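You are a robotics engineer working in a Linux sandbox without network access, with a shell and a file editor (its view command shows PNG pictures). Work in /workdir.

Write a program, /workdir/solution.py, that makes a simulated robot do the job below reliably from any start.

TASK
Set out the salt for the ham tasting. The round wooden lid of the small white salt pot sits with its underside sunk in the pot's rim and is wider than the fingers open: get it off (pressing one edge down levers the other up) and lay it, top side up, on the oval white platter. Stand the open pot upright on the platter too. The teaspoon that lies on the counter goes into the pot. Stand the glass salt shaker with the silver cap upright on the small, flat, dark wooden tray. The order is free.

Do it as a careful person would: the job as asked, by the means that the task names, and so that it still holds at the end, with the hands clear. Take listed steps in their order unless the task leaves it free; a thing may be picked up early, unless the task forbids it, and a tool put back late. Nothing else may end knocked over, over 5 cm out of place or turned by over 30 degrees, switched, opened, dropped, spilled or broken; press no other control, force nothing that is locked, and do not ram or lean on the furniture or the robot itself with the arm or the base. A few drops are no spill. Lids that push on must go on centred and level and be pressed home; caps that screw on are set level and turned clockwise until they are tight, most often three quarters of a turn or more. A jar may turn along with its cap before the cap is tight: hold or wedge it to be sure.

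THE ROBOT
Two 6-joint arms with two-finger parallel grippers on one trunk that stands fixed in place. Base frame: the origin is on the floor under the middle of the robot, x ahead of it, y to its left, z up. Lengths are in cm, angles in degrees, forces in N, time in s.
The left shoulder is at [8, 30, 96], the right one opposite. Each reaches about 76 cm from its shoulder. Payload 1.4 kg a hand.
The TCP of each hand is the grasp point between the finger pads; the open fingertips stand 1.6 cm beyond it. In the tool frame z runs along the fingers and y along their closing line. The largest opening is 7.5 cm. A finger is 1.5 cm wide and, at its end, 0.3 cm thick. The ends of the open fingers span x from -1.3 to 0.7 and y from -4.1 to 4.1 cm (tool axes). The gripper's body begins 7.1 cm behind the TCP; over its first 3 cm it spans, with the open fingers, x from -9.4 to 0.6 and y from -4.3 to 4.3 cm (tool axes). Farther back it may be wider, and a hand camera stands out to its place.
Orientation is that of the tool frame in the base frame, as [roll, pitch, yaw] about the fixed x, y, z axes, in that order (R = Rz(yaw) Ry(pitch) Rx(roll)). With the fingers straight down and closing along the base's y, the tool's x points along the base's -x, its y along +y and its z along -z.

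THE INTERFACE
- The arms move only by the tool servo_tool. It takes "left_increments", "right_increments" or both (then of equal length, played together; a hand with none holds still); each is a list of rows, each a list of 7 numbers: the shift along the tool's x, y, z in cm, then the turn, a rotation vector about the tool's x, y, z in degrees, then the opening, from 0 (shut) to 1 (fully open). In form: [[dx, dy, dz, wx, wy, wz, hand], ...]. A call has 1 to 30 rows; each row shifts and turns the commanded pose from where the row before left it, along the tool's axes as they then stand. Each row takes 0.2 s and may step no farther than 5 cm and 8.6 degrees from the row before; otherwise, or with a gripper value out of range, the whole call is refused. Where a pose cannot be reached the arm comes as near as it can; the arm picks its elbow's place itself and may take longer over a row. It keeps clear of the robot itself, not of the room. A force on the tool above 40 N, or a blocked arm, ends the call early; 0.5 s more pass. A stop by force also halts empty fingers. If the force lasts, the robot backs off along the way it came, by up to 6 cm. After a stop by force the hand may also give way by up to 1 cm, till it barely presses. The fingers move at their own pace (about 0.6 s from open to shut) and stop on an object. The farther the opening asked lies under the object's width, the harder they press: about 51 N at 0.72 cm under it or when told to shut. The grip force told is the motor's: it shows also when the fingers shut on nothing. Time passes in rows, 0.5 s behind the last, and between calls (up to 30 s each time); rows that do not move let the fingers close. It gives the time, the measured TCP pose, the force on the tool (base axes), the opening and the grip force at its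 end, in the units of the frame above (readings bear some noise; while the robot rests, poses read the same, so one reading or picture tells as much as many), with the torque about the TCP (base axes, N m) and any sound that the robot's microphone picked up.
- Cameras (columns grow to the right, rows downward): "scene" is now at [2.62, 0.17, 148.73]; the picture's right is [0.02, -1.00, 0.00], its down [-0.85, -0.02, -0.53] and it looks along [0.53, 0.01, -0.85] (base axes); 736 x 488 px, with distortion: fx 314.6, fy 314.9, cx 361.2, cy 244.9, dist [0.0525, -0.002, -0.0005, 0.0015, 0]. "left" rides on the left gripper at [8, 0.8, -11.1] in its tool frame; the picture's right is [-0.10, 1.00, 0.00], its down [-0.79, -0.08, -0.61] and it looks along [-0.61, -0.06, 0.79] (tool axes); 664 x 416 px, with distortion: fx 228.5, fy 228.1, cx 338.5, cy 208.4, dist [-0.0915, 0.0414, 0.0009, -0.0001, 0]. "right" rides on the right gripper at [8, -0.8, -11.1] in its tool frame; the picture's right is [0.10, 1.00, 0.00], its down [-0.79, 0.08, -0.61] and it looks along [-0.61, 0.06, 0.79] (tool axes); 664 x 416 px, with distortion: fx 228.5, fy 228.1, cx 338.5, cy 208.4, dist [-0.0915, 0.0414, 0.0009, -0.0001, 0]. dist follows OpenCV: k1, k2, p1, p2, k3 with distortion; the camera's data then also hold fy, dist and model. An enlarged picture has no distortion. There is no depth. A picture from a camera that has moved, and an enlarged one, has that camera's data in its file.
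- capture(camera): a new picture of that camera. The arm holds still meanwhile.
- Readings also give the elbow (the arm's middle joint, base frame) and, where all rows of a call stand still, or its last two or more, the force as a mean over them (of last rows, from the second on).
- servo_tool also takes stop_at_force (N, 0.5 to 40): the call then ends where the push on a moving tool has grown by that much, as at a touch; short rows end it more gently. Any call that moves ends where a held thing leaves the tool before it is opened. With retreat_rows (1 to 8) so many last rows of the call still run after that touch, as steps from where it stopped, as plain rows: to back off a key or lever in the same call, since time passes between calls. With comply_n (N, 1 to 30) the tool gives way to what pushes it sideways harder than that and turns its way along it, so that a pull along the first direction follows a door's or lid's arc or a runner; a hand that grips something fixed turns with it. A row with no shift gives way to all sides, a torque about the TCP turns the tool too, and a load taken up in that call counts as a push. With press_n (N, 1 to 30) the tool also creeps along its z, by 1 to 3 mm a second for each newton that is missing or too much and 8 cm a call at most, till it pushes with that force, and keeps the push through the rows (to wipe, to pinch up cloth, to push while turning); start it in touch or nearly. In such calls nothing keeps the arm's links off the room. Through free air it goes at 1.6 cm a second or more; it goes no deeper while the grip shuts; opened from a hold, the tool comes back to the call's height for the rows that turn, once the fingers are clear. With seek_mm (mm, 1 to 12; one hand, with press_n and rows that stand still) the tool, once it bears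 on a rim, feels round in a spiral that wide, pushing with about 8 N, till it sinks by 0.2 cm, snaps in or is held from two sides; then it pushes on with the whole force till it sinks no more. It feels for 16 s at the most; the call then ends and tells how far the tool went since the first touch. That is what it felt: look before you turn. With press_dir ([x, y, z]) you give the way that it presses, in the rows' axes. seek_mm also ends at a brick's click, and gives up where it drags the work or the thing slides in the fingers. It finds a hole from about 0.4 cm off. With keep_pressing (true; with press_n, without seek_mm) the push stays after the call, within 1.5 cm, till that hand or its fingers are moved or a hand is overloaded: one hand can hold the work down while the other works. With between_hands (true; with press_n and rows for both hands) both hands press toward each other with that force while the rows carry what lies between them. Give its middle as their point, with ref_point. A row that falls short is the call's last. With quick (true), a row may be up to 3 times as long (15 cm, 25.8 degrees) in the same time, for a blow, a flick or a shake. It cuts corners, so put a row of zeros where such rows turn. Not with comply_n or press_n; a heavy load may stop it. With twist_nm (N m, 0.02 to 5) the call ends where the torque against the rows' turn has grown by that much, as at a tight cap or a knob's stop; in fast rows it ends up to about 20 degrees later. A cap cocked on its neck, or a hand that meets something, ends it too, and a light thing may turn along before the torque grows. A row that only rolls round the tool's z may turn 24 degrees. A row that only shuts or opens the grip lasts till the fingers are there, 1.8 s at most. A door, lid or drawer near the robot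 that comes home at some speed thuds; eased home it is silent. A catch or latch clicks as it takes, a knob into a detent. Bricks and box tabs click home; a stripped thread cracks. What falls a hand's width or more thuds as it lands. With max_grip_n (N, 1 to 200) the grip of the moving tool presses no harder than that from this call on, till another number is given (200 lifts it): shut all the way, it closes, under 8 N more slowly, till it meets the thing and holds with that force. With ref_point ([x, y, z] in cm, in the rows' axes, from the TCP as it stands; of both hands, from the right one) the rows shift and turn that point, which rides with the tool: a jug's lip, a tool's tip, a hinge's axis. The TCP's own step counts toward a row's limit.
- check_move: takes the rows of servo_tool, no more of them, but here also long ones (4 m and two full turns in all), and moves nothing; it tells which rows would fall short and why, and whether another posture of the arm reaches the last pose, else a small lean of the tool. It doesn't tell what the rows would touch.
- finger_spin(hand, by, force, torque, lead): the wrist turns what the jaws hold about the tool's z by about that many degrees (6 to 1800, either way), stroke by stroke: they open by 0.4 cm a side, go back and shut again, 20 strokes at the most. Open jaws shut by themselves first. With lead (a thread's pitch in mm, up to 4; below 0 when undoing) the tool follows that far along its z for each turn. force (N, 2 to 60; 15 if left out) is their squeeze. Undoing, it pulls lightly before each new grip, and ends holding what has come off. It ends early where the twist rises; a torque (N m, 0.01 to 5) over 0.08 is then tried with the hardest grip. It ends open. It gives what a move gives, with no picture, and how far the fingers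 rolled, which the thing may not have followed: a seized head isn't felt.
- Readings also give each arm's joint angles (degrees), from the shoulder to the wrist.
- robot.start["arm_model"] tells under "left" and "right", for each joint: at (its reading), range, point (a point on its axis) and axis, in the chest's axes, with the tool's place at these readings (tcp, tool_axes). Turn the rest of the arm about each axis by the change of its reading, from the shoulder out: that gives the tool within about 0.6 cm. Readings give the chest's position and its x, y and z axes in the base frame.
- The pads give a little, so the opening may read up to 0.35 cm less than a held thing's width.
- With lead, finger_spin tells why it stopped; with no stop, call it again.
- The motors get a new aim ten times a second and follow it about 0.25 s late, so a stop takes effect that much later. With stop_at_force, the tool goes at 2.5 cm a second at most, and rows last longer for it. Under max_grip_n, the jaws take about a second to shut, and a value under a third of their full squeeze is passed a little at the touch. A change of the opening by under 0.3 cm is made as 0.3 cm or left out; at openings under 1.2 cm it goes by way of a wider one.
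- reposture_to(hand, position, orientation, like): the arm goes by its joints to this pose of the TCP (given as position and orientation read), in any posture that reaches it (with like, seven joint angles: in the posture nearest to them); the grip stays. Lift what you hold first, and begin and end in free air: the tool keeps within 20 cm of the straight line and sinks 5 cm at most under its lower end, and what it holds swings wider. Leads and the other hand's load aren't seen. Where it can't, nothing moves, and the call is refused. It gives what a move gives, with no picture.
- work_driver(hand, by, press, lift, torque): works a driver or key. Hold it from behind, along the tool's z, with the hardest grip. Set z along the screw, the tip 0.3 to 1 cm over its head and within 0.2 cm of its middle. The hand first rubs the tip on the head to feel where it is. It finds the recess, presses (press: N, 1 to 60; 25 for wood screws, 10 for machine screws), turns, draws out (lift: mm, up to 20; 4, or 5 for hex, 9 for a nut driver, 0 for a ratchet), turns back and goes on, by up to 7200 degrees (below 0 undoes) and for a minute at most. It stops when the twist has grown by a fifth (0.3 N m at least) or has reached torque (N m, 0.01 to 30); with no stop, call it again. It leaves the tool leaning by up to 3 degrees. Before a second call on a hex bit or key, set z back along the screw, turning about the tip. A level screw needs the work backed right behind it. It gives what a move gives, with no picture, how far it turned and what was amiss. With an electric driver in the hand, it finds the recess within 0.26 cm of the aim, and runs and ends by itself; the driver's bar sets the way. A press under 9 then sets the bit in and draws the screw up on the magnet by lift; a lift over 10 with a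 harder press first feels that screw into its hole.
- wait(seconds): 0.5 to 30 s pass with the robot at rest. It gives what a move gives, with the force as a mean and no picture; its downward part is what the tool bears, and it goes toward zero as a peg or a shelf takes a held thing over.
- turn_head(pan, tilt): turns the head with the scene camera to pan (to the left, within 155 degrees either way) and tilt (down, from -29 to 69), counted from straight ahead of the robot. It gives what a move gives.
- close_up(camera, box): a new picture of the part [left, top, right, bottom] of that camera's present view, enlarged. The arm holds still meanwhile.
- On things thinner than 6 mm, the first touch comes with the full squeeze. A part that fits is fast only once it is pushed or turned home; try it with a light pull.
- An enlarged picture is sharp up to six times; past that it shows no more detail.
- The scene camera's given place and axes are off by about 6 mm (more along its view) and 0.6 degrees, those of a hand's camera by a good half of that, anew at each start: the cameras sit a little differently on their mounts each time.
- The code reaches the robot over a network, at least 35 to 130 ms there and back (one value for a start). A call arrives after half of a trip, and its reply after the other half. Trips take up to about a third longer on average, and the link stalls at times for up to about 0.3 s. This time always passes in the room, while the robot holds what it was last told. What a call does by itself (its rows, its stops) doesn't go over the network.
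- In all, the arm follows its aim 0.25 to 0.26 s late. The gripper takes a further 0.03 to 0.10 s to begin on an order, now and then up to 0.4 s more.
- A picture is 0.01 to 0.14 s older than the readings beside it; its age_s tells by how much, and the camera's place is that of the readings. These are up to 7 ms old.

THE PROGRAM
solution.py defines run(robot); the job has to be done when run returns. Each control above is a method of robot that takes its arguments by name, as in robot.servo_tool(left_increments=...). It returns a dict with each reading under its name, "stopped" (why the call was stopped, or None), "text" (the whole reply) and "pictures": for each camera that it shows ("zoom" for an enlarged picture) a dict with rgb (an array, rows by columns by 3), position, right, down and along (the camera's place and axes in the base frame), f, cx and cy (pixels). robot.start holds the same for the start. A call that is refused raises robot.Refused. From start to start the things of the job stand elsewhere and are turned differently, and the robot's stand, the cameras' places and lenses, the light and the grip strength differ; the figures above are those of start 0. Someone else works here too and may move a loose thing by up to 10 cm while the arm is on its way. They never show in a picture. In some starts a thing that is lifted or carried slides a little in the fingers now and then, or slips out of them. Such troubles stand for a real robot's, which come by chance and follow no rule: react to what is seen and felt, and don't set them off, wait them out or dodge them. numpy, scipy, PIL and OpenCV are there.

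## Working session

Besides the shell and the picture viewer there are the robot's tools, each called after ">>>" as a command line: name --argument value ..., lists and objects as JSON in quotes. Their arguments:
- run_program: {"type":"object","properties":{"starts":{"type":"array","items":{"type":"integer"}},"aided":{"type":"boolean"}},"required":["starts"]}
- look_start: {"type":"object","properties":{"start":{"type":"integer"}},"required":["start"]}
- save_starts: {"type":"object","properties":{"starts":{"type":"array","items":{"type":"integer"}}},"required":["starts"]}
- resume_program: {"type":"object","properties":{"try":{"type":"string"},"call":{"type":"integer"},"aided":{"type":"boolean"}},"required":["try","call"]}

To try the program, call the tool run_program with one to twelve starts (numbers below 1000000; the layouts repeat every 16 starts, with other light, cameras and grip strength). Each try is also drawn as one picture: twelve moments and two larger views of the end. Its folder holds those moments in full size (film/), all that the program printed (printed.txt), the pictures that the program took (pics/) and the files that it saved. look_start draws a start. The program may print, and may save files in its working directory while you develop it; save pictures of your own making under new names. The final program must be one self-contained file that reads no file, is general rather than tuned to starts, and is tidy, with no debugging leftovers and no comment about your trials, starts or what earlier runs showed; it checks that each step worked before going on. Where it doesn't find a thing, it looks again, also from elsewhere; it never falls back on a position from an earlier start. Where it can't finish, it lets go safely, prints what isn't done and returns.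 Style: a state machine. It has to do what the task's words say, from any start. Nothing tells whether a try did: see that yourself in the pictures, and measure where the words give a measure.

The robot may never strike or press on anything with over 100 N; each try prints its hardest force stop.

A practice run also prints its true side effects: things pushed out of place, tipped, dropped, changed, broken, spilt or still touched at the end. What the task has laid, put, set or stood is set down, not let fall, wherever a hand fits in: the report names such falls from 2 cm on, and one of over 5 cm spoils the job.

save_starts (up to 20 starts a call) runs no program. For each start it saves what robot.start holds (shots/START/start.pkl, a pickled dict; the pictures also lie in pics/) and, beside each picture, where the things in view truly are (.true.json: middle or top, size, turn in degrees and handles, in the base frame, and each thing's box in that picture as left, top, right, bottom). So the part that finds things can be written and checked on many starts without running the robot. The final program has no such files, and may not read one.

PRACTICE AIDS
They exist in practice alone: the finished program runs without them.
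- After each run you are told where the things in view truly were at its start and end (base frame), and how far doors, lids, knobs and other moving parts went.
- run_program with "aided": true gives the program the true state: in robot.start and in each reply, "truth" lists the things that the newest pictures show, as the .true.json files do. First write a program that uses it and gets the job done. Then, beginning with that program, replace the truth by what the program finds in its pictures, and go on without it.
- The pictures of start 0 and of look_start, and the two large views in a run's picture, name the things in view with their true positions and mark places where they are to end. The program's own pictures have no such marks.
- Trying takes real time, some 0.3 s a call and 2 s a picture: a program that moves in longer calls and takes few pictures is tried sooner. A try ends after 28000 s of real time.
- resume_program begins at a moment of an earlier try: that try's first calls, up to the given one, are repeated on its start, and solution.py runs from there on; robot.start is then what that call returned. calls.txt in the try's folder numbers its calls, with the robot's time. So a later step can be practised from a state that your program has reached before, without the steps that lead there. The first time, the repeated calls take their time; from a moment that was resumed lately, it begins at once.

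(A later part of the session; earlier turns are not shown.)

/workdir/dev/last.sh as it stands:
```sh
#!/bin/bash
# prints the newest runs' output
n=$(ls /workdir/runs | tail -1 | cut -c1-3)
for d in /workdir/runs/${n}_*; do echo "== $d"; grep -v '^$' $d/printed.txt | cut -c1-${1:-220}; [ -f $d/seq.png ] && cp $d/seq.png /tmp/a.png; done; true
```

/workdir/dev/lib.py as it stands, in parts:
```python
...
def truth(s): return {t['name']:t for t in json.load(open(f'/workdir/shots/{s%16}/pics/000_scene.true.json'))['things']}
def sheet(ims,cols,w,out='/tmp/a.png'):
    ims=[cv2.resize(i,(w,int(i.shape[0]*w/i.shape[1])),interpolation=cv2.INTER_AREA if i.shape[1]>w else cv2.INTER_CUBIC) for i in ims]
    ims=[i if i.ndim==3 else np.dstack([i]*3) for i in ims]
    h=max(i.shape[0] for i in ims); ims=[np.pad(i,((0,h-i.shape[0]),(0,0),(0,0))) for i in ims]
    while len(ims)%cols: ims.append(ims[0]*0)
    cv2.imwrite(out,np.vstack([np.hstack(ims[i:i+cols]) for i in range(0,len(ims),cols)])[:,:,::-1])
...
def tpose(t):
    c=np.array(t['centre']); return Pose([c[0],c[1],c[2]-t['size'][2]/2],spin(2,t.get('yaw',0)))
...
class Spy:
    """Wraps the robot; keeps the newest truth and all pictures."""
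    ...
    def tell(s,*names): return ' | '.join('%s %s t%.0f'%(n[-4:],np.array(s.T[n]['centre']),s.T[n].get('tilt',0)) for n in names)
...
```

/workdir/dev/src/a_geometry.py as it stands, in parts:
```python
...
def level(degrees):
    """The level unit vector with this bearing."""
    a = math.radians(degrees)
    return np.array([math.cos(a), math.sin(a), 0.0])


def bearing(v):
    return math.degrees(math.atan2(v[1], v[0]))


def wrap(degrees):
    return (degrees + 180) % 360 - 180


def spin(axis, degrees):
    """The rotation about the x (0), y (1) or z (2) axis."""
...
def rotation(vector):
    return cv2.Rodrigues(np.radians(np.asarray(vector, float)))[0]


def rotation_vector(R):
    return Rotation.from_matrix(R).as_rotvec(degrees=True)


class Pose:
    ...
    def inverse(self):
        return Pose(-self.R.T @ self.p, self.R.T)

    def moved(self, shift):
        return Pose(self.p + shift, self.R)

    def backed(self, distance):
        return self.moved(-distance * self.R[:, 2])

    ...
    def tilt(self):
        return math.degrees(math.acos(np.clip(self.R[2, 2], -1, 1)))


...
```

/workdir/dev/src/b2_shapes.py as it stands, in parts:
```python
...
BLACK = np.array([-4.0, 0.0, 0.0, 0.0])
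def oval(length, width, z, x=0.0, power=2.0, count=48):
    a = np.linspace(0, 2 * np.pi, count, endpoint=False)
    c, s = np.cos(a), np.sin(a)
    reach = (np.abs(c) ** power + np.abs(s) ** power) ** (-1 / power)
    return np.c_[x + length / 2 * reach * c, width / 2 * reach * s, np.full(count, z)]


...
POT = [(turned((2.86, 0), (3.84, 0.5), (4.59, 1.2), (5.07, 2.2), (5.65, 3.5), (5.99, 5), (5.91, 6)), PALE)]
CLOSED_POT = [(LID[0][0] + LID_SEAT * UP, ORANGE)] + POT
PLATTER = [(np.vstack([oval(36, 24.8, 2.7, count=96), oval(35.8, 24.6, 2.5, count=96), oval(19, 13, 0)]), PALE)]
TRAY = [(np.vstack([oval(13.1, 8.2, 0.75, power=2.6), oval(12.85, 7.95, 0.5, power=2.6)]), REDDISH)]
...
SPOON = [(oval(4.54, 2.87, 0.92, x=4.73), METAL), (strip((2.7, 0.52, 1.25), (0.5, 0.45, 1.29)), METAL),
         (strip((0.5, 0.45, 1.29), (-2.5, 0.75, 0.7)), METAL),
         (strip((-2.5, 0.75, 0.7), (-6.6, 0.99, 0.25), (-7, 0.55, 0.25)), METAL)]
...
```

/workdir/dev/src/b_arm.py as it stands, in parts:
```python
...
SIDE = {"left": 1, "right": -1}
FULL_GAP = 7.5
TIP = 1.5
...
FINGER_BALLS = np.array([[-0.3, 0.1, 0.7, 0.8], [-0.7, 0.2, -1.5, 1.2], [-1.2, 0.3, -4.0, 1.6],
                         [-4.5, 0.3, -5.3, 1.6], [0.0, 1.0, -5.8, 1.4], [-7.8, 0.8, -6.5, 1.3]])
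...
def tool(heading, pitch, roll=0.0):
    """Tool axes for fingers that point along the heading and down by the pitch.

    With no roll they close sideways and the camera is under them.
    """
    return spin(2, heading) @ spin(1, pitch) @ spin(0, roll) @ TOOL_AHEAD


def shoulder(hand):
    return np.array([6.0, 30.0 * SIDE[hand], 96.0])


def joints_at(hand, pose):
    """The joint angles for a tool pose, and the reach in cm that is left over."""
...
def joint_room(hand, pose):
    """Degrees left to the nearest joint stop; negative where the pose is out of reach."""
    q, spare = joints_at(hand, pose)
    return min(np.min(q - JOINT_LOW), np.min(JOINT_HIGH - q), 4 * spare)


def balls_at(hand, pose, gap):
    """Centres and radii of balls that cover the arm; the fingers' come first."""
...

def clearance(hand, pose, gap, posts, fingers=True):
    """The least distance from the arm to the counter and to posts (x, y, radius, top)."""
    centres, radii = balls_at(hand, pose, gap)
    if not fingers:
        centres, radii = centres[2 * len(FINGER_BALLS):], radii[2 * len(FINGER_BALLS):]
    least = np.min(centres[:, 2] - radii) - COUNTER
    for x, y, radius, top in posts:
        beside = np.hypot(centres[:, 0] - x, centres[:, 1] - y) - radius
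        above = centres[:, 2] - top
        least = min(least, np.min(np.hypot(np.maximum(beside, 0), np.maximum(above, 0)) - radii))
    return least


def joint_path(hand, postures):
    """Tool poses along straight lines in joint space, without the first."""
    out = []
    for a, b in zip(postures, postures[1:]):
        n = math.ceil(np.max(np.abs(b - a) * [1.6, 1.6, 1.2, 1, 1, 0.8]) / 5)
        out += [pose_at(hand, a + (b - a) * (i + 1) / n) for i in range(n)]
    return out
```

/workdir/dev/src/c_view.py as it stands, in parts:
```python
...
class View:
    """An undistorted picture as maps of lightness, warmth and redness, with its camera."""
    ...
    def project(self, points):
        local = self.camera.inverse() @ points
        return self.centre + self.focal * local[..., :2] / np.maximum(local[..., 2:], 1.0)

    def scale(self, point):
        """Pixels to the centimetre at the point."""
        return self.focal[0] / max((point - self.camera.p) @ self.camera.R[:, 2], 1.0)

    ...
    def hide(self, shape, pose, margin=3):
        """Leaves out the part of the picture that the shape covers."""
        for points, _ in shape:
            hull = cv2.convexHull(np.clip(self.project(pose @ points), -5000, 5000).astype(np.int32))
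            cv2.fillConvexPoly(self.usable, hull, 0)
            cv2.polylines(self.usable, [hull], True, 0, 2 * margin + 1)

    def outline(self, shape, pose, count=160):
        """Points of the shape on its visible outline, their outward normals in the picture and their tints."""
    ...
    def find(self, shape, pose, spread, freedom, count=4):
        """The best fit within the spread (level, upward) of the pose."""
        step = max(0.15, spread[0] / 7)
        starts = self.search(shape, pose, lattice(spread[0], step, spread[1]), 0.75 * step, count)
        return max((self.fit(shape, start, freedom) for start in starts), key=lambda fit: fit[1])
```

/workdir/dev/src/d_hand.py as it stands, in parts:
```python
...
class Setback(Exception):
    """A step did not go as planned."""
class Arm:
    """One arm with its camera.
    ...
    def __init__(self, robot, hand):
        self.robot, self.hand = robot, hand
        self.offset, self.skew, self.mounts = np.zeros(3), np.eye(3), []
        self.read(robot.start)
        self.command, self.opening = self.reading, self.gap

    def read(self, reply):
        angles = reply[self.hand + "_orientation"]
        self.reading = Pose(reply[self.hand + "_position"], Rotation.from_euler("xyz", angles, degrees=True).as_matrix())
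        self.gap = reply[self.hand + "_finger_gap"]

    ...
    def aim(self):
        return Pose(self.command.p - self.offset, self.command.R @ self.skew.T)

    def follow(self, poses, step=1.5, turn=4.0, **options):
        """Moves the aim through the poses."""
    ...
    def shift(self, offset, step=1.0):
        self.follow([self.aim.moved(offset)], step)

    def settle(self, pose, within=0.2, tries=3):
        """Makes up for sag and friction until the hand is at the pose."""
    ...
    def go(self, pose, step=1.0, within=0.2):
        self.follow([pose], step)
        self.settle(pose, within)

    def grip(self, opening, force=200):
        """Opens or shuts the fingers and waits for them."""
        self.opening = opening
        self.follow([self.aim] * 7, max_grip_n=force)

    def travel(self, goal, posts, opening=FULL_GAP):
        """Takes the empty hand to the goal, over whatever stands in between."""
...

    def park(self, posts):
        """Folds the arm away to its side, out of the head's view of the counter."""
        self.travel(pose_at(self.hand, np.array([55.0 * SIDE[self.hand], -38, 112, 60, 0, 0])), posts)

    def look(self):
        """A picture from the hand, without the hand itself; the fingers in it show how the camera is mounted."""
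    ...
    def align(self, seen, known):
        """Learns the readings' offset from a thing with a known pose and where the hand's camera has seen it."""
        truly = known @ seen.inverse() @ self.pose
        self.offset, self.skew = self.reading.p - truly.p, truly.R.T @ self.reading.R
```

View /tmp/a.png

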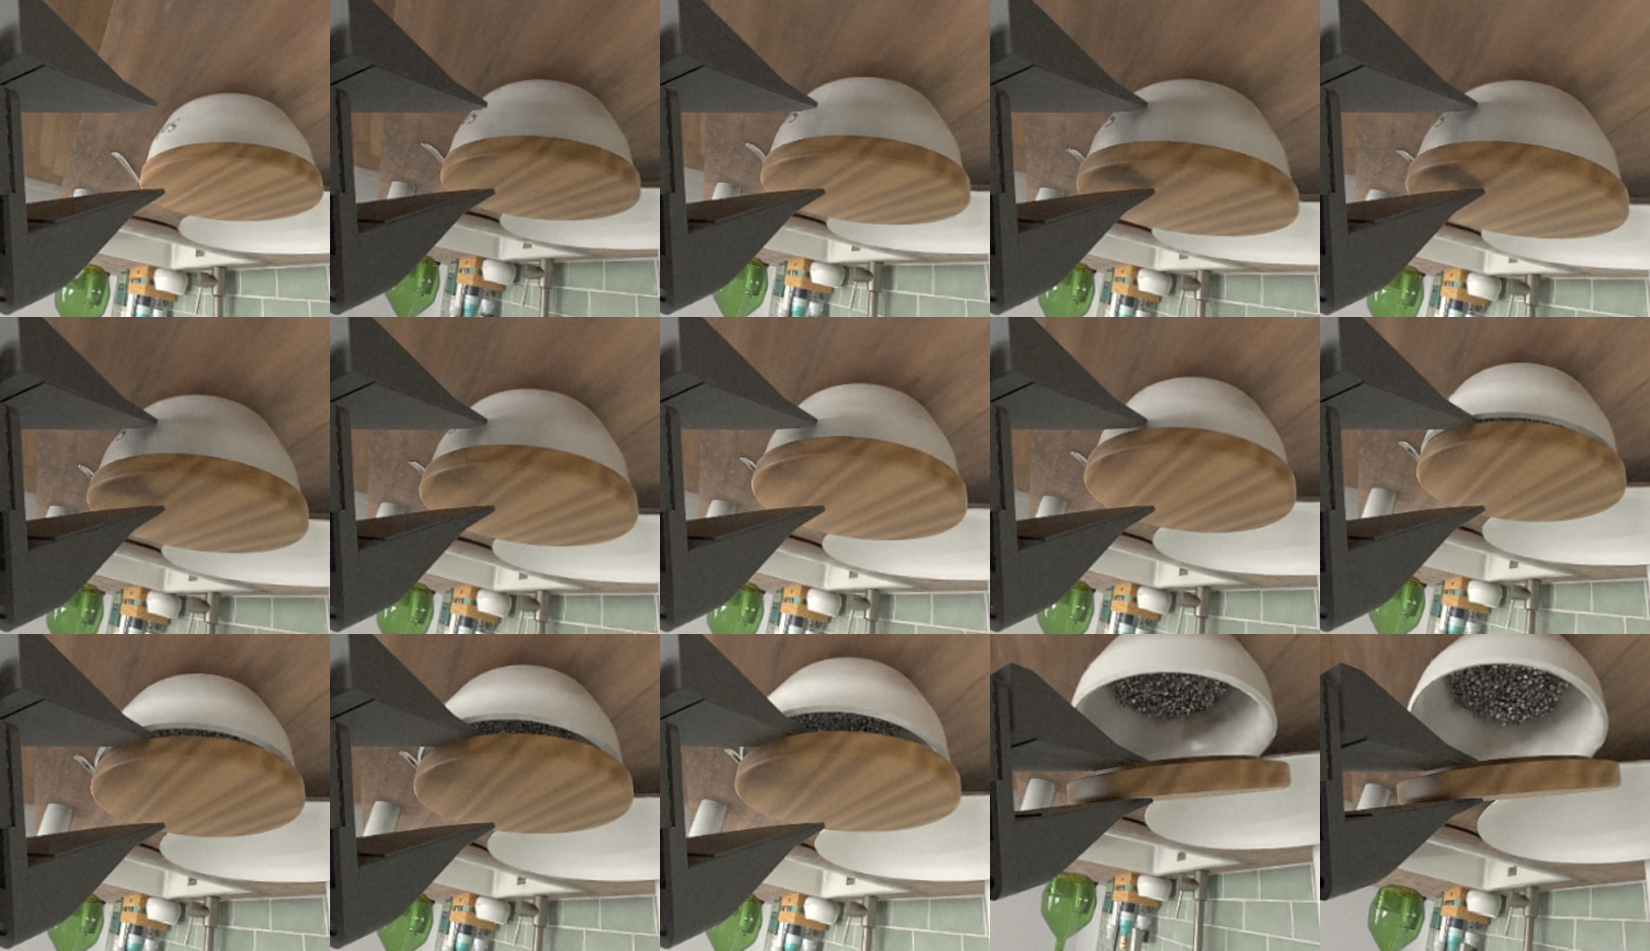

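```bash
cd /workdir/dev; python - <<'E'
s=open('src/d_hand.py').read()
s=s.replace('''    def grip(self,''','''    def lower(self, pose, beyond, give=0.6):
        """Lowers the hand onto the pose, or up to so far beyond; tells whether something has borne it."""
        self.go(pose.moved(2.6 * UP))
        self.shift(-1.5 * UP, 0.5)
        self.shift((pose.p - self.pose.p) * [1, 1, 0] - 0.2 * UP)
        free = self.pose.p[2] - self.aim.p[2]
        while self.pose.p[2] > pose.p[2] - beyond:
            self.shift(-0.4 * UP, 0.2)
            lag = self.pose.p[2] - self.aim.p[2]
            if lag > free + give:
                return True
            free = min(free, lag)
        return False

    def grip(self,''')
open('src/d_hand.py','w').write(s)
s=open('src/b2_shapes.py').read()
s=s.replace("PLATTER = [","OPEN_POT = [(oval(8.6, 8.6, 2.0), BLACK)] + POT\nPLATTER = [")
open('src/b2_shapes.py','w').write(s)
E
cat > src/e_plan.py <<'E'
# ---------------------------------------------------------------- choosing grasps

TRAY_TOP, WELL, SALT_LEVEL = 0.9, 0.6, 2.0
LID_GAP, HOOK_PITCH, LID_PITCH, LEAVE_PITCH = 4.0, 25.0, 15.0, 40.0
LID_OFF_MIDDLE, POT_OFF_MIDDLE = 7.3, 5.8
SPOON_GAP, SPOON_GRIP, SPOON_DIP = 3.0, -1.8, 42.0
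POT_GAP = 4.0


def posts_of(things, *without):
    """Upright cylinders (x, y, radius, top) that cover the things."""
    sizes = {"pot": (6.3, 6.0), "lid": (6.3, 1.8), "shaker": (2.4, 14.0), "tray": (6.0, TRAY_TOP)}
    posts = []
    for name, pose in things.items():
        if name in without:
            continue
        if name == "platter":
            posts += [(*(pose @ [x, 0, 0])[:2], 12.5, COUNTER + 2.8) for x in (-5.6, 5.6)]
        elif name == "spoon":
            posts += [(x, y, 1.2, z + 0.3) for x, y, z in pose @ [[x, 0, 1] for x in (-6, -3, 0, 3, 6)]]
        else:
            posts.append((*pose.p[:2], sizes[name][0], pose.p[2] + sizes[name][1]))
    return posts


def highest_between(start, end, radius, posts):
    """The highest top that a thing of this radius passes over on the straight way."""
    way = np.linspace(start[:2], end[:2], 25)
    return max([COUNTER] + [top for x, y, size, top in posts
                            if np.linalg.norm(way - [x, y], axis=1).min() < size + radius + 1.5])


def ease(hand, poses, gap, posts):
    """1 where the arm has ample room at all the poses, 0 and less where it has none."""
    room = min(joint_room(hand, pose) for pose in poses) / 12
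    if room <= 0:
        return room
    return min(1.0, room, min(clearance(hand, pose, gap, posts, touching=True) for pose in poses) / 3)


def best(options):
    """Of options (ease, cost, choice) the one with the best merit, as (merit, choice)."""
    return max(((room - cost, choice) for room, cost, choice in options if room > 0.15),
               key=lambda option: option[0], default=(-np.inf, None))


def outward(hand, point):
    return bearing(point - shoulder(hand))


def lid_pose(middle, heading, pitch, roll, radius, height, gap=LID_GAP):
    """The hand on its side, with its lower fingertip at this radius and height from the middle."""
    R = tool(heading, pitch, roll)
    return Pose(middle - radius * level(heading) + height * UP - R @ [0, -np.sign(roll) * gap / 2, TIP], R)


def rim_pose(foot, heading, pitch, side):
    """The hand astride the pot's wall on its left (side 1) or right (side -1)."""
    return Pose(foot + 5.6 * level(heading + 90 * side) + 4.9 * UP, tool(heading, pitch))


def platter_spot(platter, end, distance):
    """A place in the platter's well toward its left (end 1) or right (end -1) end."""
    along = platter.R[:, 0] * np.sign(platter.R[1, 0])
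    return platter.p + end * distance * along + WELL * UP


def plan_shaker(things):
    shaker, spot, posts = things["shaker"].p, things["tray"].p + TRAY_TOP * UP, posts_of(things, "shaker")

    def options():
        for hand, pitch in itertools.product(SIDE, (30, 36, 42, 48)):
            def at(foot, back):
                for turn in (0, 20, -20, 40, -40, 60, -60):
                    pose = Pose(foot + 8 * UP, tool(outward(hand, foot) + turn, pitch))
                    yield ease(hand, [pose, pose.backed(back), pose.moved(4 * UP)], FULL_GAP, posts), abs(turn) / 200, pose
            (taking, grasp), (setting, place) = best(at(shaker, 9)), best(at(spot, 8))
            yield 1, 2 - taking - setting + abs(pitch - 42) / 100, (hand, grasp, place)
    return best(options())


def plan_pot(things, spot):
    foot, posts = things["pot"].p, posts_of(things, "pot", "spoon")
    handle = things["spoon"] @ [-7, 0, 0] - foot if "spoon" in things and spoon_in_pot(things) else None

    def options():
        for hand, pitch, side in itertools.product(SIDE, (30, 37, 45, 55), (1, -1)):
            def at(point, taking):
                for turn in (0, 20, -20, 40, -40):
                    heading = outward(hand, point) + turn
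                    pose = rim_pose(point, heading, pitch, side)
                    room = ease(hand, [pose, pose.moved(4 * UP), pose.backed(8)], POT_GAP, posts)
                    if taking and handle is not None:
                        room = min(room, (abs(wrap(bearing(handle) - heading - 105 * side)) - 50) / 35)
                    yield room, abs(turn) / 200, pose
            (taking, grasp), (setting, place) = best(at(foot, True)), best(at(spot, False))
            yield 1, 2 - taking - setting + abs(pitch - 50) / 100, (hand, grasp, place)
    return best(options())


def plan_lid(things):
    foot, posts = things["pot"].p, posts_of(things, "pot", "lid")

    def options():
        for end in (1, -1):
            spot = platter_spot(things["platter"], end, LID_OFF_MIDDLE)
            later = plan_pot(dict(things, lid=Pose(spot)), platter_spot(things["platter"], -end, POT_OFF_MIDDLE))[0]
            for hand, roll in itertools.product(SIDE, (90, -90)):
                def hooks():
                    for turn in (0, 15, -15, 30, -30, 45, -45):
                        heading = outward(hand, foot) + turn
                        poses = [lid_pose(foot, heading, pitch, roll, radius, height) for pitch, radius, height in
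                                 ((HOOK_PITCH, 11, 7), (HOOK_PITCH, 6, 4.5), (LID_PITCH, 3, 7))]
                        yield ease(hand, poses, LID_GAP, posts), abs(turn) / 200 + abs(heading) / 400, heading

                def lays():
                    for turn in (0, 15, -15, 30, -30):
                        heading = outward(hand, spot) + turn
                        poses = [lid_pose(spot, heading, pitch, roll, radius, height) for pitch, radius, height in
                                 ((LID_PITCH, 3, 7), (LEAVE_PITCH, 5, 3), (LEAVE_PITCH, 12, 7))]
                        others = posts_of(things, "platter", "lid")
                        yield ease(hand, poses, LID_GAP, others), abs(turn) / 200 + abs(heading) / 400, heading
                (taking, hook), (setting, lay) = best(hooks()), best(lays())
                yield 1, 2 - taking - setting - max(later, -3) / 2, (hand, roll, hook, lay, end)
    return best(options())


def spoon_dipped(foot, heading):
    """The spoon with its bowl on the salt, pointing along the heading, and its handle just over the rim."""
    R = spin(2, heading) @ spin(1, SPOON_DIP)
    return Pose(foot + 2.8 * level(heading) + SALT_LEVEL * UP - R @ [7, 0, 0.8], R)


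def spoon_in_pot(things):
    return np.linalg.norm((things["spoon"] @ [4.7, 0, 0.9] - things["pot"].p)[:2]) < 4.8


def plan_spoon(things):
    spoon, foot = things["spoon"], things["pot"].p
    posts, others = posts_of(things, "spoon", "tray"), posts_of(things, "spoon", "pot")

    def options():
        for hand, way, pitch, lean in itertools.product(SIDE, (0, 180), (50, 60, 70, 80, 90, 100), (0, 12, -12, 24, -24)):
            R = spin(2, way) @ spin(0, lean) @ tool(0, pitch)
            local = Pose([SPOON_GRIP, 0, 0.35] - TIP * R[:, 2] + 0.6 * abs(R[2, 0]) * UP, R)
            grasp = spoon @ local
            room = ease(hand, [grasp, grasp.backed(6), grasp.moved(6 * UP)], SPOON_GAP, posts)
            if room <= 0.15:
                continue

            def dips():
                for heading in range(0, 360, 20):
                    pose = spoon_dipped(foot, heading) @ local
                    turn = abs(wrap(joints_at(hand, pose)[0][5] - joints_at(hand, grasp)[0][5]))
                    spare = min(ease(hand, [pose, pose.moved(6 * UP), pose.backed(5)], SPOON_GAP, others),
                                clearance(hand, pose, SPOON_GAP, [(*foot[:2], 6.0, foot[2] + 6)], fingers=False) / 2)
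                    yield spare, turn / 600 + abs(math.sin(math.radians(heading - outward(hand, foot)))) / 8, heading
            setting, heading = best(dips())
            yield room, 1 - setting + abs(lean) / 70 + abs(pitch - 85) / 200, (hand, grasp, heading)
    return best(options())


E
python - <<'E'
s=open('/workdir/dev/src/b_arm.py').read()
a=s.index("def clearance"); b=s.index("    for x, y, radius, top in posts:")
s=s[:a]+'''def clearance(hand, pose, gap, posts, touching=False, fingers=True):
    """The least distance from the arm to the counter and to posts (x, y, radius, top).

    Touching fingers may come near the counter.
    """
    centres, radii = balls_at(hand, pose, gap)
    rest = slice(2 * len(FINGER_BALLS), None)
    least = np.min((centres[:, 2] - radii)[rest if touching or not fingers else slice(None)]) - COUNTER
    if not fingers:
        centres, radii = centres[rest], radii[rest]
'''+s[b:]
open('/workdir/dev/src/b_arm.py','w').write(s)
E
cat >> lib.py <<'E'
NAMES={'pot':'salt bowl','lid':'salt bowl lid','spoon':'teaspoon','shaker':'salt shaker','tray':'mill tray','platter':'serving platter'}
def things_of(T):
    out={n:tpose(T[m]) for n,m in NAMES.items() if m in T}
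    for n in('pot','lid','shaker'):
        if n in out: out[n].R=np.eye(3)
    return out
E
cat > p2.py <<'E'
from lib import *
import time
for s in range(16):
    try: th=things_of(truth(s)); assert len(th)==6
    except AssertionError: print(s,'missing'); continue
    t=time.time(); m,(h,g,p)=plan_shaker(th); o='%2d sh %.2f %s q5 %.0f'%(s,m,h[0],joints_at(h,g)[0][4])
    th['shaker']=Pose(th['tray'].p+.9*UP)
    m,c=plan_lid(th); o+=' | lid %.2f %s'%(m,(c[0][0],c[1],round(c[2]),round(c[3]),c[4]))
    th['lid']=Pose(platter_spot(th['platter'],c[4],7.3)); end=c[4]
    m,c=plan_spoon(th); o+=' | spoon %.2f %s tilt %.0f hd %d'%(m,c[0][0],180-c[1].tilt(),c[2]) if c else ' NO SPOON'
    if c: th['spoon']=spoon_dipped(th['pot'].p,c[2])
    m,c=plan_pot(th,platter_spot(th['platter'],-end,5.8)); o+=' | pot %.2f %s pitch %.0f'%(m,c[0][0],c[1].tilt()-90) if c else ' NO POT'
    print(o,'%.1fs'%(time.time()-t))
E
python p2.py
```

```text
 0 sh 1.00 r q5 -0 | lid 1.06 ('l', 90, -3, -23, -1) | spoon 0.67 l tilt 16 hd 260 | pot 0.26 l pitch 37 1.0s
 1 sh 1.00 r q5 0 | lid 1.11 ('l', 90, 6, -17, -1) | spoon 0.70 l tilt 12 hd 180 | pot 0.34 l pitch 37 0.6s
 2 sh 1.00 r q5 -0 | lid 1.05 ('l', -90, -20, -34, -1) | spoon 0.62 r tilt 23 hd 240 | pot 0.44 l pitch 37 1.0s
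 3 sh 1.00 r q5 -0 | lid 1.02 ('r', 90, 38, 21, 1) | spoon -0.01 r tilt 26 hd 300 | pot 0.24 r pitch 37 1.1s
 4 sh 1.00 r q5 -0 | lid 1.06 ('l', 90, -23, -9, 1) | spoon 0.64 l tilt 16 hd 80 | pot 0.44 r pitch 37 1.3s
 5 sh 1.00 r q5 -0 | lid 1.16 ('l', 90, 3, -20, -1) | spoon 0.66 l tilt 20 hd 180 | pot 0.44 l pitch 37 0.9s
 6 sh 1.00 r q5 -0 | lid 1.06 ('l', 90, -24, -10, 1) | spoon 0.62 r tilt 23 hd 240 | pot 0.44 r pitch 37 1.1s
 7 sh 0.94 r q5 -0 | lid 1.10 ('l', 90, -12, -30, -1) | spoon 0.43 l tilt 16 hd 240 | pot 0.44 l pitch 37 1.1s
 8 sh 1.00 r q5 0 | lid 1.10 ('r', 90, 39, 21, 1) | spoon 0.62 r tilt 12 hd 220 | pot 0.49 r pitch 45 0.9s
 9 sh 1.00 r q5 0 | lid 1.06 ('l', 90, -7, -36, -1) | spoon 0.90 r tilt 20 hd 220 | pot 0.49 l pitch 45 1.3s
10 sh 1.00 r q5 -0 | lid 1.10 ('r', 90, 22, -6, -1) | spoon 0.90 r tilt 20 hd 200 | pot 0.34 r pitch 37 0.6s
11 sh 1.00 r q5 -0 | lid 1.04 ('r', 90, 34, 17, 1) | spoon 0.32 r tilt 12 hd 140 | pot 0.34 r pitch 37 0.6s
12 sh 0.94 r q5 -0 | lid 1.09 ('l', 90, -2, -22, -1) | spoon 0.67 l tilt 16 hd 100 | pot 0.29 l pitch 37 0.7s
13 sh 1.00 r q5 0 | lid 0.84 ('r', 90, 42, 25, 1) | spoon -0.06 l tilt 23 hd 80 | pot 0.01 r pitch 37 0.9s
14 sh 1.00 r q5 0 | lid 1.05 ('r', 90, 33, 17, 1) | spoon 0.45 r tilt 12 hd 140 | pot 0.34 r pitch 37 0.6s
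15 sh 1.00 r q5 -0 | lid 1.12 ('l', 90, 4, -19, -1) | spoon 0.66 l tilt 16 hd 100 | pot 0.34 l pitch 37 0.6s
```

```bash
cd /workdir/dev; python - <<'E'
s=open('src/b_arm.py').read()
a=s.index("def clearance"); b=s.index("def joint_path")
s=s[:a]+'''def room_around(centres, radii, posts):
    """The least distance from balls to posts (x, y, radius, top)."""
    if not len(posts):
        return np.inf
    posts = np.asarray(posts)[:, None]
    beside = np.linalg.norm(centres[:, :2] - posts[..., :2], axis=-1) - posts[..., 2]
    above = centres[:, 2] - posts[..., 3]
    return np.min(np.hypot(np.maximum(beside, 0), np.maximum(above, 0)) - radii)


def clearance(hand, pose, gap, posts, touching=False, fingers=True):
    """The least distance from the arm to the counter and the posts. Touching fingers may come near the counter."""
    centres, radii = balls_at(hand, pose, gap)
    first = 2 * len(FINGER_BALLS)
    low = (centres[:, 2] - radii)[first if touching or not fingers else 0:]
    part = slice(0 if fingers else first, None)
    return min(np.min(low) - COUNTER, room_around(centres[part], radii[part], posts))


'''+s[b:]
open('src/b_arm.py','w').write(s)
s=open('src/d_hand.py').read()
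s=s.replace("self.offset, self.skew, self.mounts = np.zeros(3), np.eye(3), []","self.offset, self.skew, self.droop, self.mounts = np.zeros(3), np.eye(3), 0.0, []")
s=s.replace("        self.follow([pose], step)\n","        self.follow([pose.moved(self.droop * UP)], step)\n")
s=s.replace("        self.opening = opening\n        self.follow([self.aim] * 7","        self.opening, self.droop = opening, 0.0\n        self.follow([self.aim] * 7")
s=s.replace('''    def park(self''','''    def carry(self, goal, posts, load):
        """Takes the load (points in the tool frame) to the goal, no higher than what stands in between asks."""
        def room(pose):
            points = pose @ load
            return min(clearance(self.hand, pose, self.gap, posts), points[:, 2].min() - COUNTER,
                       room_around(points, 0.0, posts))

        start = self.pose
        for height in min(start.p[2], goal.p[2]) + np.arange(0, 20, 1.0):
            ends = [pose.moved(max(0.0, height - pose.p[2]) * UP) for pose in (start, goal)]
            path = joint_path(self.hand, [joints_at(self.hand, pose)[0] for pose in ends])
            if min(joint_room(self.hand, pose) for pose in ends) < 1:
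                break
            if min(room(pose) for pose in ends + path) > 1.7:
                if ends[0].p[2] > start.p[2] + 0.3:
                    self.go(ends[0], 0.8, 0.4)
                    self.droop = float(np.clip(self.aim.p[2] - self.pose.p[2] - 0.4, 0, 2))
                self.follow([pose.moved(self.droop * UP) for pose in path + [goal]], 2.0, 6.0)
                return self.settle(goal, 0.4)
        raise Setback(f"the {self.hand} arm has no free way for its load")

    def park(self''')
open('src/d_hand.py','w').write(s)
E
cat > src/g_job.py <<'E'
# ---------------------------------------------------------------- the job

LOOSELY, CLOSELY = [1.5, 1.5, 1.5, 4, 4, 4], [0.6, 0.6, 0.6, 1.5, 1.5, 1.5]
GRIP_WIDTHS = {"shaker": (3.6, 5.0), "lid": (0.8, 2.2), "spoon": (0.15, 1.3), "pot": (0.2, 1.8)}
TRIES = 4


class Job:
    """The state machine: every state is a method that returns the next one."""

    def __init__(self, robot):
        self.robot = robot
        self.arms = {hand: Arm(robot, hand) for hand in SIDE}
        self.head = Head(robot)
        self.things = {}
        self.tries = dict.fromkeys(GRIP_WIDTHS, 0)
        self.arm = self.plan = self.holding = self.held = self.taken_at = None

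    def run(self):
        state = self.raise_hands
        while state:
            try:
                state = state()
            except (Setback, self.robot.Refused) as trouble:
                print(f"{state.__name__}: {trouble}")
                state = self.recover

    # ------------------------------------------------------------ shared moves

    def shape(self, name):
        if name == "pot":
            return CLOSED_POT if lid_on_pot(self.things) else OPEN_POT
        return {"lid": LID, "shaker": SHAKER, "spoon": SPOON, "tray": TRAY, "platter": PLATTER}[name]

    def posts(self, *without):
        return posts_of(self.things, self.holding, *without)

    def sight(self, name, least, first=True):
        """Looks at a thing from the hand and takes the arm's bearings from it; tells whether it was there."""
        view, known = self.arm.look(), self.things[name]
        if self.holding:
            self.check_load(view)
        seen, share = view.find(self.shape(name), known, (2.8, 2.8) if first else (1.0, 1.0), LOOSELY if first else CLOSELY)
        trace("sight", name, view, self.shape(name), seen, share, known, self)
        if share >= least:
            self.arm.align(seen, known)
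        return share >= least

    def approach(self, name, least, stages, gap):
        """Brings the empty hand up to a thing by stages, with a look before each."""
        self.arm.travel(stages[0], self.posts(), gap)
        for index, stage in enumerate(stages[1:]):
            if not self.sight(name, least, index == 0):
                raise Setback(f"the {name} is not where it was seen")
            self.arm.go(stage, within=0.15)

    def take(self, name, pose=None):
        """Shuts the fingers on a thing with this pose."""
        self.arm.grip(0)
        self.holding, self.taken_at = name, self.arm.pose
        self.held = self.arm.pose.inverse() @ (pose or self.things[name])
        self.check_grip()

    def check_grip(self):
        narrowest, widest = GRIP_WIDTHS[self.holding]
        if not narrowest < self.arm.gap < widest:
            name, self.holding = self.holding, None
            raise Setback(f"the {name} is not in the fingers")

    def check_load(self, view):
        """Sees how the load sits in the fingers, and leaves it out of the view."""
        self.check_grip()
        shape = self.shape(self.holding)
        seen, share = view.find(shape, self.arm.pose @ self.held, (1.4, 1.4), [1, 1, 1, 8, 8, 8], 3)
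        trace("held", self.holding, view, shape, seen, share, self.arm.pose @ self.held, self)
        if share > 0.45:
            self.held = self.arm.pose.inverse() @ seen
        view.hide(shape, self.arm.pose @ self.held)

    def carry(self, goal):
        load = self.held @ np.vstack([points[::3] for points, _ in self.shape(self.holding)])
        self.arm.carry(goal, self.posts(), load)
        self.check_grip()

    def bring_to(self, name, least, lookout):
        """Carries the load to where the hand sees the thing that is to take it; finds that anew if it has moved."""
        for _ in range(3):
            self.carry(lookout())
            if self.sight(name, least):
                return
            self.carry(self.taken_at.moved(4 * UP))
            before = self.things[name]
            self.things[name] = self.head.find_again(name, self.shape(name), before) or before
            if np.linalg.norm(self.things[name].p - before.p) < 1:
                return
        raise Setback(f"the {name} keeps moving")

    def standing_on(self, spot, planned):
        """The hand's pose, near the planned one, with which the load stands upright on the spot."""
        hand = self.arm.hand
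        R = spin(2, outward(hand, spot) - outward(hand, (planned @ self.held).p)) @ planned.R
        axis = np.cross(R @ self.held.R[:, 2], UP)
        for share in (1, 0.7, 0.4, 0):
            righted = rotation(share * np.degrees(axis)) @ R
            pose = Pose(spot - righted @ self.held.p, righted)
            if ease(hand, [pose], self.arm.gap, self.posts("tray", "spoon")) > 0.15:
                break
        return pose

    def let_go(self, opening, back):
        self.arm.grip(opening)
        self.holding = None
        self.arm.follow([self.arm.aim.backed(back)], 1.0)

    # ------------------------------------------------------------ states

    def raise_hands(self):
        for hand, arm in self.arms.items():
            clear = [min(arm.aim.p[0], 28) - 2, arm.aim.p[1], COUNTER + 18]
            arm.follow([Pose(clear, tool(outward(hand, arm.aim.p) / 2, 60))], 3, 6)
            arm.park([])
            arm.look()
        return self.survey

    def survey(self):
        """Looks over the counter with the arms parked and picks the next thing to do."""
        if self.arm:
            self.arm.park(self.posts())
        self.things = self.head.survey(self.things)
        todo = undone(self.things)
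        steps = {"shaker": (plan_shaker, self.take_shaker), "lid": (plan_lid, self.take_lid),
                 "spoon": (plan_spoon, self.take_spoon), "pot": (plan_pot_move, self.take_pot)}
        for name, (planner, state) in steps.items():
            if name in todo and self.tries[name] < TRIES and ready_for(name, self.things):
                self.tries[name] += 1
                self.plan = planner(self.things)[1]
                if self.plan:
                    self.arm = self.arms[self.plan[0]]
                    return state
        print("Not done: " + "; ".join(todo.values()) if todo else "The salt is set out.")
        return None

    def take_shaker(self):
        grasp = self.plan[1]
        self.approach("shaker", 0.4, [grasp.backed(9), grasp.backed(4), grasp], FULL_GAP)
        self.take("shaker")
        return self.stand_shaker

    def stand_shaker(self):
        def place():
            return self.standing_on(self.things["tray"].p + TRAY_TOP * UP, self.plan[2])

        self.bring_to("tray", 0.45, lambda: place().moved(2.2 * UP - 4 * level(bearing(place().R[:, 2]))))
        if not self.arm.lower(place(), 1.8):
            raise Setback("nothing bears the shaker")
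        self.arm.shift(0.4 * UP)
        self.let_go(FULL_GAP, 9)
        self.things["shaker"] = Pose(self.things["tray"].p + TRAY_TOP * UP)
        return self.survey

    def take_lid(self):
        """Slides the lower fingertip up the pot's wall, levers the lid's near edge up and grips it."""
        _, roll, heading, _, _ = self.plan
        foot, ahead = self.things["pot"].p, level(heading)

        def at(radius, height, pitch=HOOK_PITCH, gap=LID_GAP):
            return lid_pose(foot, heading, pitch, roll, radius, height, gap)

        self.approach("pot", 0.6, [at(11, 7), at(8.2, 5.2), at(7.0, 4.9)], LID_GAP)
        self.arm.follow([at(5.5, 4.9)], 0.4)
        self.arm.follow([at(5.5, 7.3)], 0.25)
        self.arm.follow([at(2.6, 7.3)], 0.35)
        self.arm.follow([at(2.6, 7.6, LID_PITCH)], 0.35, 2.5)
        lid = Pose(foot + 0.6 * ahead + 7.3 * UP, spin(2, heading) @ spin(1, LID_PITCH))
        self.take("lid", lid)
        self.held.p[1] = -0.8 * np.sign(roll)
        self.things["lid"] = Pose(foot + 10 * UP)
        return self.lay_lid

    def lay_lid(self):
        """Sets the lid's far edge down, then eases the near one down the withdrawing finger."""
        _, roll, _, heading, end = self.plan

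        def spot():
            return platter_spot(self.things["platter"], end, LID_OFF_MIDDLE)

        def place():
            R = tool(heading, LID_PITCH, roll)
            return Pose(spot() + 1.7 * UP - R @ self.held.p, R)

        self.bring_to("platter", 0.45, lambda: place().moved(4 * UP - 5 * level(heading)))
        self.arm.lower(place(), 0.5)
        self.arm.grip(LID_GAP)
        self.holding, middle = None, spot()
        for pitch, radius, height in ((30, 4.4, 1.0), (LEAVE_PITCH, 5.4, 0.4), (LEAVE_PITCH, 7.6, 1.0), (LEAVE_PITCH, 12, 7)):
            self.arm.follow([lid_pose(middle, heading, pitch, roll, radius, height)], 0.4 if radius < 10 else 1.0, 2.5)
            trace("leave", "lid", None, None, None, 0, None, self)
        self.things["lid"] = Pose(middle)
        return self.survey

    def take_spoon(self):
        grasp = self.plan[1]
        self.approach("spoon", 0.55, [grasp.backed(6), grasp.moved(2.8 * UP), grasp.moved(2.6 * UP)], SPOON_GAP)
        self.arm.lower(grasp, 1.2, 0.4)
        self.arm.shift(0.5 * UP)
        self.take("spoon")
        return self.dip_spoon

    def dip_spoon(self):
        def place():
            return spoon_dipped(self.things["pot"].p, self.plan[2]) @ self.held.inverse()

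        self.bring_to("pot", 0.45, lambda: place().moved(6 * UP))
        self.arm.lower(place(), 0.6, 0.4)
        self.let_go(SPOON_GAP, 6)
        self.things["spoon"] = spoon_dipped(self.things["pot"].p, self.plan[2])
        return self.survey

    def take_pot(self):
        grasp = self.plan[1]
        self.approach("pot", 0.5, [grasp.backed(8), grasp.backed(5.5).moved(UP), grasp.moved(3.5 * UP)], POT_GAP)
        self.arm.go(grasp, 0.7)
        self.take("pot")
        return self.stand_pot

    def stand_pot(self):
        def place():
            return self.standing_on(pot_spot(self.things), self.plan[2])

        self.bring_to("platter", 0.45, lambda: place().moved(4.5 * UP - 8 * level(bearing(place().R[:, 2]))))
        self.carry(place().moved(3 * UP))
        if not self.arm.lower(place(), 2.0, 1.3):
            raise Setback("nothing bears the pot")
        self.arm.grip(POT_GAP)
        self.arm.shift(3.5 * UP)
        self.let_go(POT_GAP, 5)
        self.things["pot"] = Pose(pot_spot(self.things))
        return self.survey

    def recover(self):
        arm = self.arm
        if self.holding:
            return None
        arm.grip(max(arm.gap, 3.0))
        arm.follow([arm.aim.backed(5)], 1.0)
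        return self.survey


def run(robot):
    Job(robot).run()
E
cat >> src/e_plan.py <<'E'
def lid_on_pot(things):
    return "lid" in things and np.linalg.norm(things["lid"].p - things["pot"].p - LID_SEAT * UP) < 1.5


def on_platter(things, name, share):
    if name not in things or "platter" not in things:
        return False
    x, y, _ = things["platter"].inverse() @ things[name].p
    return math.hypot(x / 18, y / 12.4) < share


def pot_spot(things):
    end = -1 if things["lid"].p[1] > things["platter"].p[1] else 1
    return platter_spot(things["platter"], end, POT_OFF_MIDDLE)


def plan_pot_move(things):
    return plan_pot(things, pot_spot(things))


def undone(things):
    """What is still to do, by the name of the thing to move."""
    done = {"shaker": {"shaker", "tray"} <= set(things) and np.linalg.norm((things["shaker"].p - things["tray"].p)[:2]) < 2.5,
            "lid": on_platter(things, "lid", 0.65) and not lid_on_pot(things),
            "spoon": {"spoon", "pot"} <= set(things) and spoon_in_pot(things),
            "pot": on_platter(things, "pot", 0.6)}
    words = {"shaker": "the shaker is not on the tray", "lid": "the lid is not on the platter",
             "spoon": "the spoon is not in the pot", "pot": "the pot is not on the platter"}
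    return {name: words[name] for name in words if not done[name]}


def ready_for(name, things):
    return name in ("shaker", "lid") or not lid_on_pot(things)


E
cat >> lib.py <<'E'
TR={'ims':[],'recs':[]}
def trace(tag,name,view,shape,seen,share,known,job):
    r=job.robot; a=job.arm
    if view is None:
        print('  %s t%.0f tcp %s lag %s'%(tag,r.last['time_s'],a.pose.p,a.aim.p-a.pose.p),r.tell(NAMES[name])); return
    print('  %s %s t%.0f q%.2f d %s rot %s gap %.2f'%(tag,name,r.last['time_s'],share,seen.p-known.p,rotation_vector(seen.R@known.R.T),a.gap),r.tell(NAMES[name]) if NAMES[name] in r.T else '')
    im=np.clip(255*(view.rgb/255)**.7,0,255).astype(np.uint8)
    for q in view.project(seen@view.outline(shape,seen,120)[0]): cv2.circle(im,(int(q[0]),int(q[1])),1,(0,255,0),-1)
    cv2.putText(im,'%s %s %.2f'%(tag,name,share),(5,400),0,1,(255,255,0),2); TR['ims'].append(im[:,80:-80])
    TR['recs'].append(dict(tag=tag,name=name,pic=len(r.pics)-1,camera=(view.camera.p,view.camera.R),usable=np.packbits(view.usable>0),known=(known.p,known.R),seen=(seen.p,seen.R),tcp=(a.pose.p,a.pose.R),gap=a.gap,T=dict(r.T)))
def true_things(T):
    th=things_of(T)
    if 'spoon' in th:
        t=T['teaspoon']; R=spin(2,t['yaw'])@spin(1,t.get('tilt',0)); th['spoon']=Pose(np.array(t['centre'])-.7*R[:,2],R)
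    return th
class AidedHead:
    def __init__(s,robot): s.robot=robot; s.turned=False
    def survey(s,things):
        r=s.robot; C={n:np.array(t['centre']) for n,t in r.T.items()}; mid=C['serving platter']+[-12,-8,0]
        if not s.turned: r.turn_head(pan=bearing(mid),tilt=48); s.turned=True
        v=View(r.capture(camera='scene')['pictures']['scene'])
        def zoom(c,half):
            uv=v.project(c); k=half*v.scale(c); r.close_up(camera='scene',box=[int(b) for b in (max(0,uv[0]-1.5*k),max(0,uv[1]-k),min(736,uv[0]+1.5*k),min(488,uv[1]+k))])
        zoom(mid,26); TR['ims'].append(r.pics[-1]['rgb'][:416*486//416,70:-70])
        print('survey t%.0f'%r.last['time_s'],r.tell(*NAMES.values())); TR['recs'].append(dict(tag='survey',pic=len(r.pics)-1,T=dict(r.T)))
        return true_things(r.T)
    def find_again(s,name,shape,before):
        s.robot.capture(camera='scene'); return true_things(s.robot.T)[name]
def debug_run(robot):
    robot=Spy(robot)
    try: Job(robot).run()
    finally:
        if TR['ims']: sheet(TR['ims'],6,300,'seq.png')
        for p in robot.pics: p['rgb']=cv2.imencode('.png',p['rgb'])[1]
        pickle.dump(dict(recs=TR['recs'],pics=robot.pics),open('trace.pkl','wb')); print('\n'*3000)
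E
cat > ../solution.py <<'E'
import sys; sys.path.insert(0,'/workdir/dev')
import lib
lib.Head=lib.AidedHead
run=lib.debug_run
E
python -c "import lib"
```

```text
(no output)
```

>>> run_program --starts '[8]' --aided true

```text
start 8: the program ran to its end; ended at 232 s after 153 calls; force stops 0; side effects: none; picture: runs/015_start8/film.png
truly, at the start (base frame, cm): salt bowl lid middle [45.0, 1.6, 96.4], turned -90.0 degrees; serving platter middle [64.5, -15.4, 91.4], turned -90.0 degrees; teaspoon middle [43.0, -14.8, 90.7], turned -45.0 degrees; salt bowl middle [45.0, 1.6, 93.0], turned -90.0 degrees; salt shaker middle [37.8, -27.6, 96.1], turned 64.0 degrees; mill tray middle [53.0, -38.4, 90.4], turned 0.0 degrees; salt shaker cap middle [37.8, -27.6, 102.6], turned 64.0 degrees; hob four zone key middle [40.8, 53.8, 90.6], slid to -0.0 (shut 0.0, open 0.2); hob three zone key middle [40.8, 57.8, 90.6], slid to -0.0 (shut 0.0, open 0.2); hob top drawer middle [54.3, 67.0, 71.1], slid to 0.0 (shut 0.0, open 41.0)
truly, at the end (base frame, cm): salt bowl lid middle [64.9, -8.7, 91.6], turned -112.0 degrees; serving platter middle [64.5, -15.4, 91.4], turned -90.0 degrees; teaspoon middle [65.9, -23.7, 95.2], turned 69.0 degrees; salt bowl middle [66.0, -20.7, 93.6], turned -121.0 degrees; salt shaker middle [53.7, -38.6, 97.0], turned 50.0 degrees; mill tray middle [53.0, -38.4, 90.4], turned 0.0 degrees; hob four zone key middle [40.8, 53.8, 90.6], slid to -0.0 (shut 0.0, open 0.2); hob three zone key middle [40.8, 57.8, 90.6], slid to -0.0 (shut 0.0, open 0.2); hob two zone key middle [40.8, 61.8, 90.6], slid to -0.0 (shut 0.0, open 0.2); hob one zone key middle [40.8, 65.8, 90.6], slid to -0.0 (shut 0.0, open 0.2);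 salt shaker cap middle [53.7, -38.6, 103.5], turned 50.0 degrees; hob plus key middle [40.8, 71.8, 90.6], slid to -0.0 (shut 0.0, open 0.2); hob minus key middle [40.8, 75.8, 90.6], slid to -0.0 (shut 0.0, open 0.2); hob power key middle [40.8, 79.8, 90.6], slid to -0.0 (shut 0.0, open 0.2)
truly, parts that move: hob four zone key slides from 0 (shut) to 2 (open) mm: -0 at the start, -0 to -0 on the way, -0 at the end; hob three zone key slides from 0 (shut) to 2 (open) mm: -0 at the start, -0 to -0 on the way, -0 at the end; hob top drawer slides from 0 (shut) to 410 (open) mm: 0 at the start, 0 to 0 on the way, 0 at the end; hob two zone key slides from 0 (shut) to 2 (open) mm: -0 at the start, -0 to -0 on the way, -0 at the end; hob one zone key slides from 0 (shut) to 2 (open) mm: -0 at the start, -0 to -0 on the way, -0 at the end; hob plus key slides from 0 (shut) to 2 (open) mm: -0 at the start, -0 to -0 on the way, -0 at the end; hob minus key slides from 0 (shut) to 2 (open) mm: -0 at the start, -0 to -0 on the way, -0 at the end; hob power key slides from 0 (shut) to 2 (open) mm: -0 at the start, -0 to -0 on the way, -0 at the end
```

```bash
cd /workdir; dev/last.sh
```

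```text
== /workdir/runs/015_start8
survey t12 bowl [45.   1.6 93. ] t0 |  lid [45.   1.6 96.4] t0 | poon [ 43.  -14.8  90.7] t0 | aker [ 37.8 -27.6  96.1] t0 | tray [ 53.  -38.4  90.4] t0 | tter [ 64.5 -15.4  91.4] t0
  sight shaker t17 q0.57 d [ 0.18 -0.79  1.22] rot [-3.07 -2.68 -0.32] gap 7.50 aker [ 37.8 -27.6  96.1] t0
  sight shaker t20 q0.61 d [-0.04 -0.04  0.07] rot [-0.04  0.29 -0.  ] gap 7.50 aker [ 37.8 -27.6  96.1] t0
  held shaker t31 q0.66 d [-0.29 -0.07  0.34] rot [-1.21 -5.02  0.99] gap 4.44 aker [ 49.3 -37.5  99.3] t2
  sight tray t31 q0.67 d [ 0.26 -0.31  0.26] rot [ 0.24 -0.66 -0.03] gap 4.44 tray [ 53.  -38.4  90.4] t0
survey t50 bowl [45.   1.6 93. ] t0 |  lid [45.   1.6 96.4] t0 | poon [ 43.  -14.8  90.7] t0 | aker [ 53.7 -38.6  97. ] t0 | tray [ 53.  -38.4  90.4] t0 | tter [ 64.5 -15.4  91.4] t0
  sight pot t58 q0.89 d [0.02 0.71 1.83] rot [-0.94 -3.71  0.25] gap 3.99 bowl [45.   1.6 93. ] t0
  sight pot t63 q0.89 d [0.01 0.04 0.08] rot [ 0.27 -0.17  0.04] gap 3.99 bowl [45.   1.6 93. ] t0
  held lid t84 q0.90 d [-2.44 -0.77  0.64] rot [-1.05 -1.15  0.15] gap 1.53  lid [60.1 -9.6 96.7] t19
  sight platter t84 q0.82 d [ 0.07 -0.23  0.06] rot [ 0.79 -1.02 -0.09] gap 1.53 tter [ 64.5 -15.4  91.4] t0
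  leave t96 tcp [60.1  -9.73 93.51] lag [-0.   -0.01  0.57]  lid [65.  -8.7 91.9] t5
  leave t98 tcp [59.6  -9.86 93.28] lag [-0.03 -0.08  0.21]  lid [64.9 -8.7 91.6] t3
  leave t100 tcp [ 57.6  -10.52  93.67] lag [-0.09 -0.19  0.42]  lid [64.9 -8.7 91.6] t2
  leave t102 tcp [ 53.52 -11.97  99.9 ] lag [-0.13 -0.28  0.19]  lid [64.9 -8.7 91.6] t2
survey t107 bowl [45.1  1.7 93. ] t0 |  lid [64.9 -8.7 91.6] t2 | poon [ 43.  -14.8  90.7] t0 | aker [ 53.7 -38.6  97. ] t0 | tray [ 53.  -38.4  90.4] t0 | tter [ 64.5 -15.4  91.4] t0
  sight spoon t114 q0.95 d [0.66 1.11 1.01] rot [-1.77 -4.57  4.28] gap 2.97 poon [ 43.  -14.8  90.7] t0
  sight spoon t117 q0.94 d [-0.1   0.11  0.15] rot [-0.04 -0.26 -0.3 ] gap 2.97 poon [ 43.  -14.8  90.7] t0
  held spoon t136 q0.51 d [ 0.81  0.89 -0.95] rot [ 1.97 -1.38  0.01] gap 0.57 poon [ 46.4   3.7 102.2] t36
  sight pot t136 q0.37 d [0.48 1.14 0.48] rot [ 3.08 -2.16  0.39] gap 0.57 bowl [45.1  1.7 93. ] t0
survey t167 bowl [45.1  1.7 93. ] t0 |  lid [64.9 -8.7 91.6] t2 | poon [46.   3.6 94.8] t28 | aker [ 53.7 -38.6  97. ] t0 | tray [ 53.  -38.4  90.4] t0 | tter [ 64.5 -15.4  91.4] t0
  sight pot t176 q0.55 d [0.34 1.15 2.13] rot [ 0.04 -4.44 -0.22] gap 3.99 bowl [45.1  1.7 93. ] t0
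  sight pot t180 q0.57 d [-0.02 -0.01  0.14] rot [ 0.3  -0.32  0.03] gap 3.99 bowl [45.1  1.7 93. ] t0
  held pot t202 q0.12 d [ 0.59  0.15 -1.38] rot [3.14 0.02 0.77] gap 0.36 bowl [ 56.5 -21.2  96.7] t6
  sight platter t202 q1.00 d [ 0.24 -0.77 -0.2 ] rot [-0.48 -0.28 -0.04] gap 0.36 tter [ 64.5 -15.4  91.4] t0
survey t232 bowl [ 66.  -20.7  93.6] t0 |  lid [64.9 -8.7 91.6] t2 | poon [ 65.9 -23.7  95.2] t36 | aker [ 53.7 -38.6  97. ] t0 | tray [ 53.  -38.4  90.4] t0 | tter [ 64.5 -15.4  91.4] t0
The salt is set out.
```

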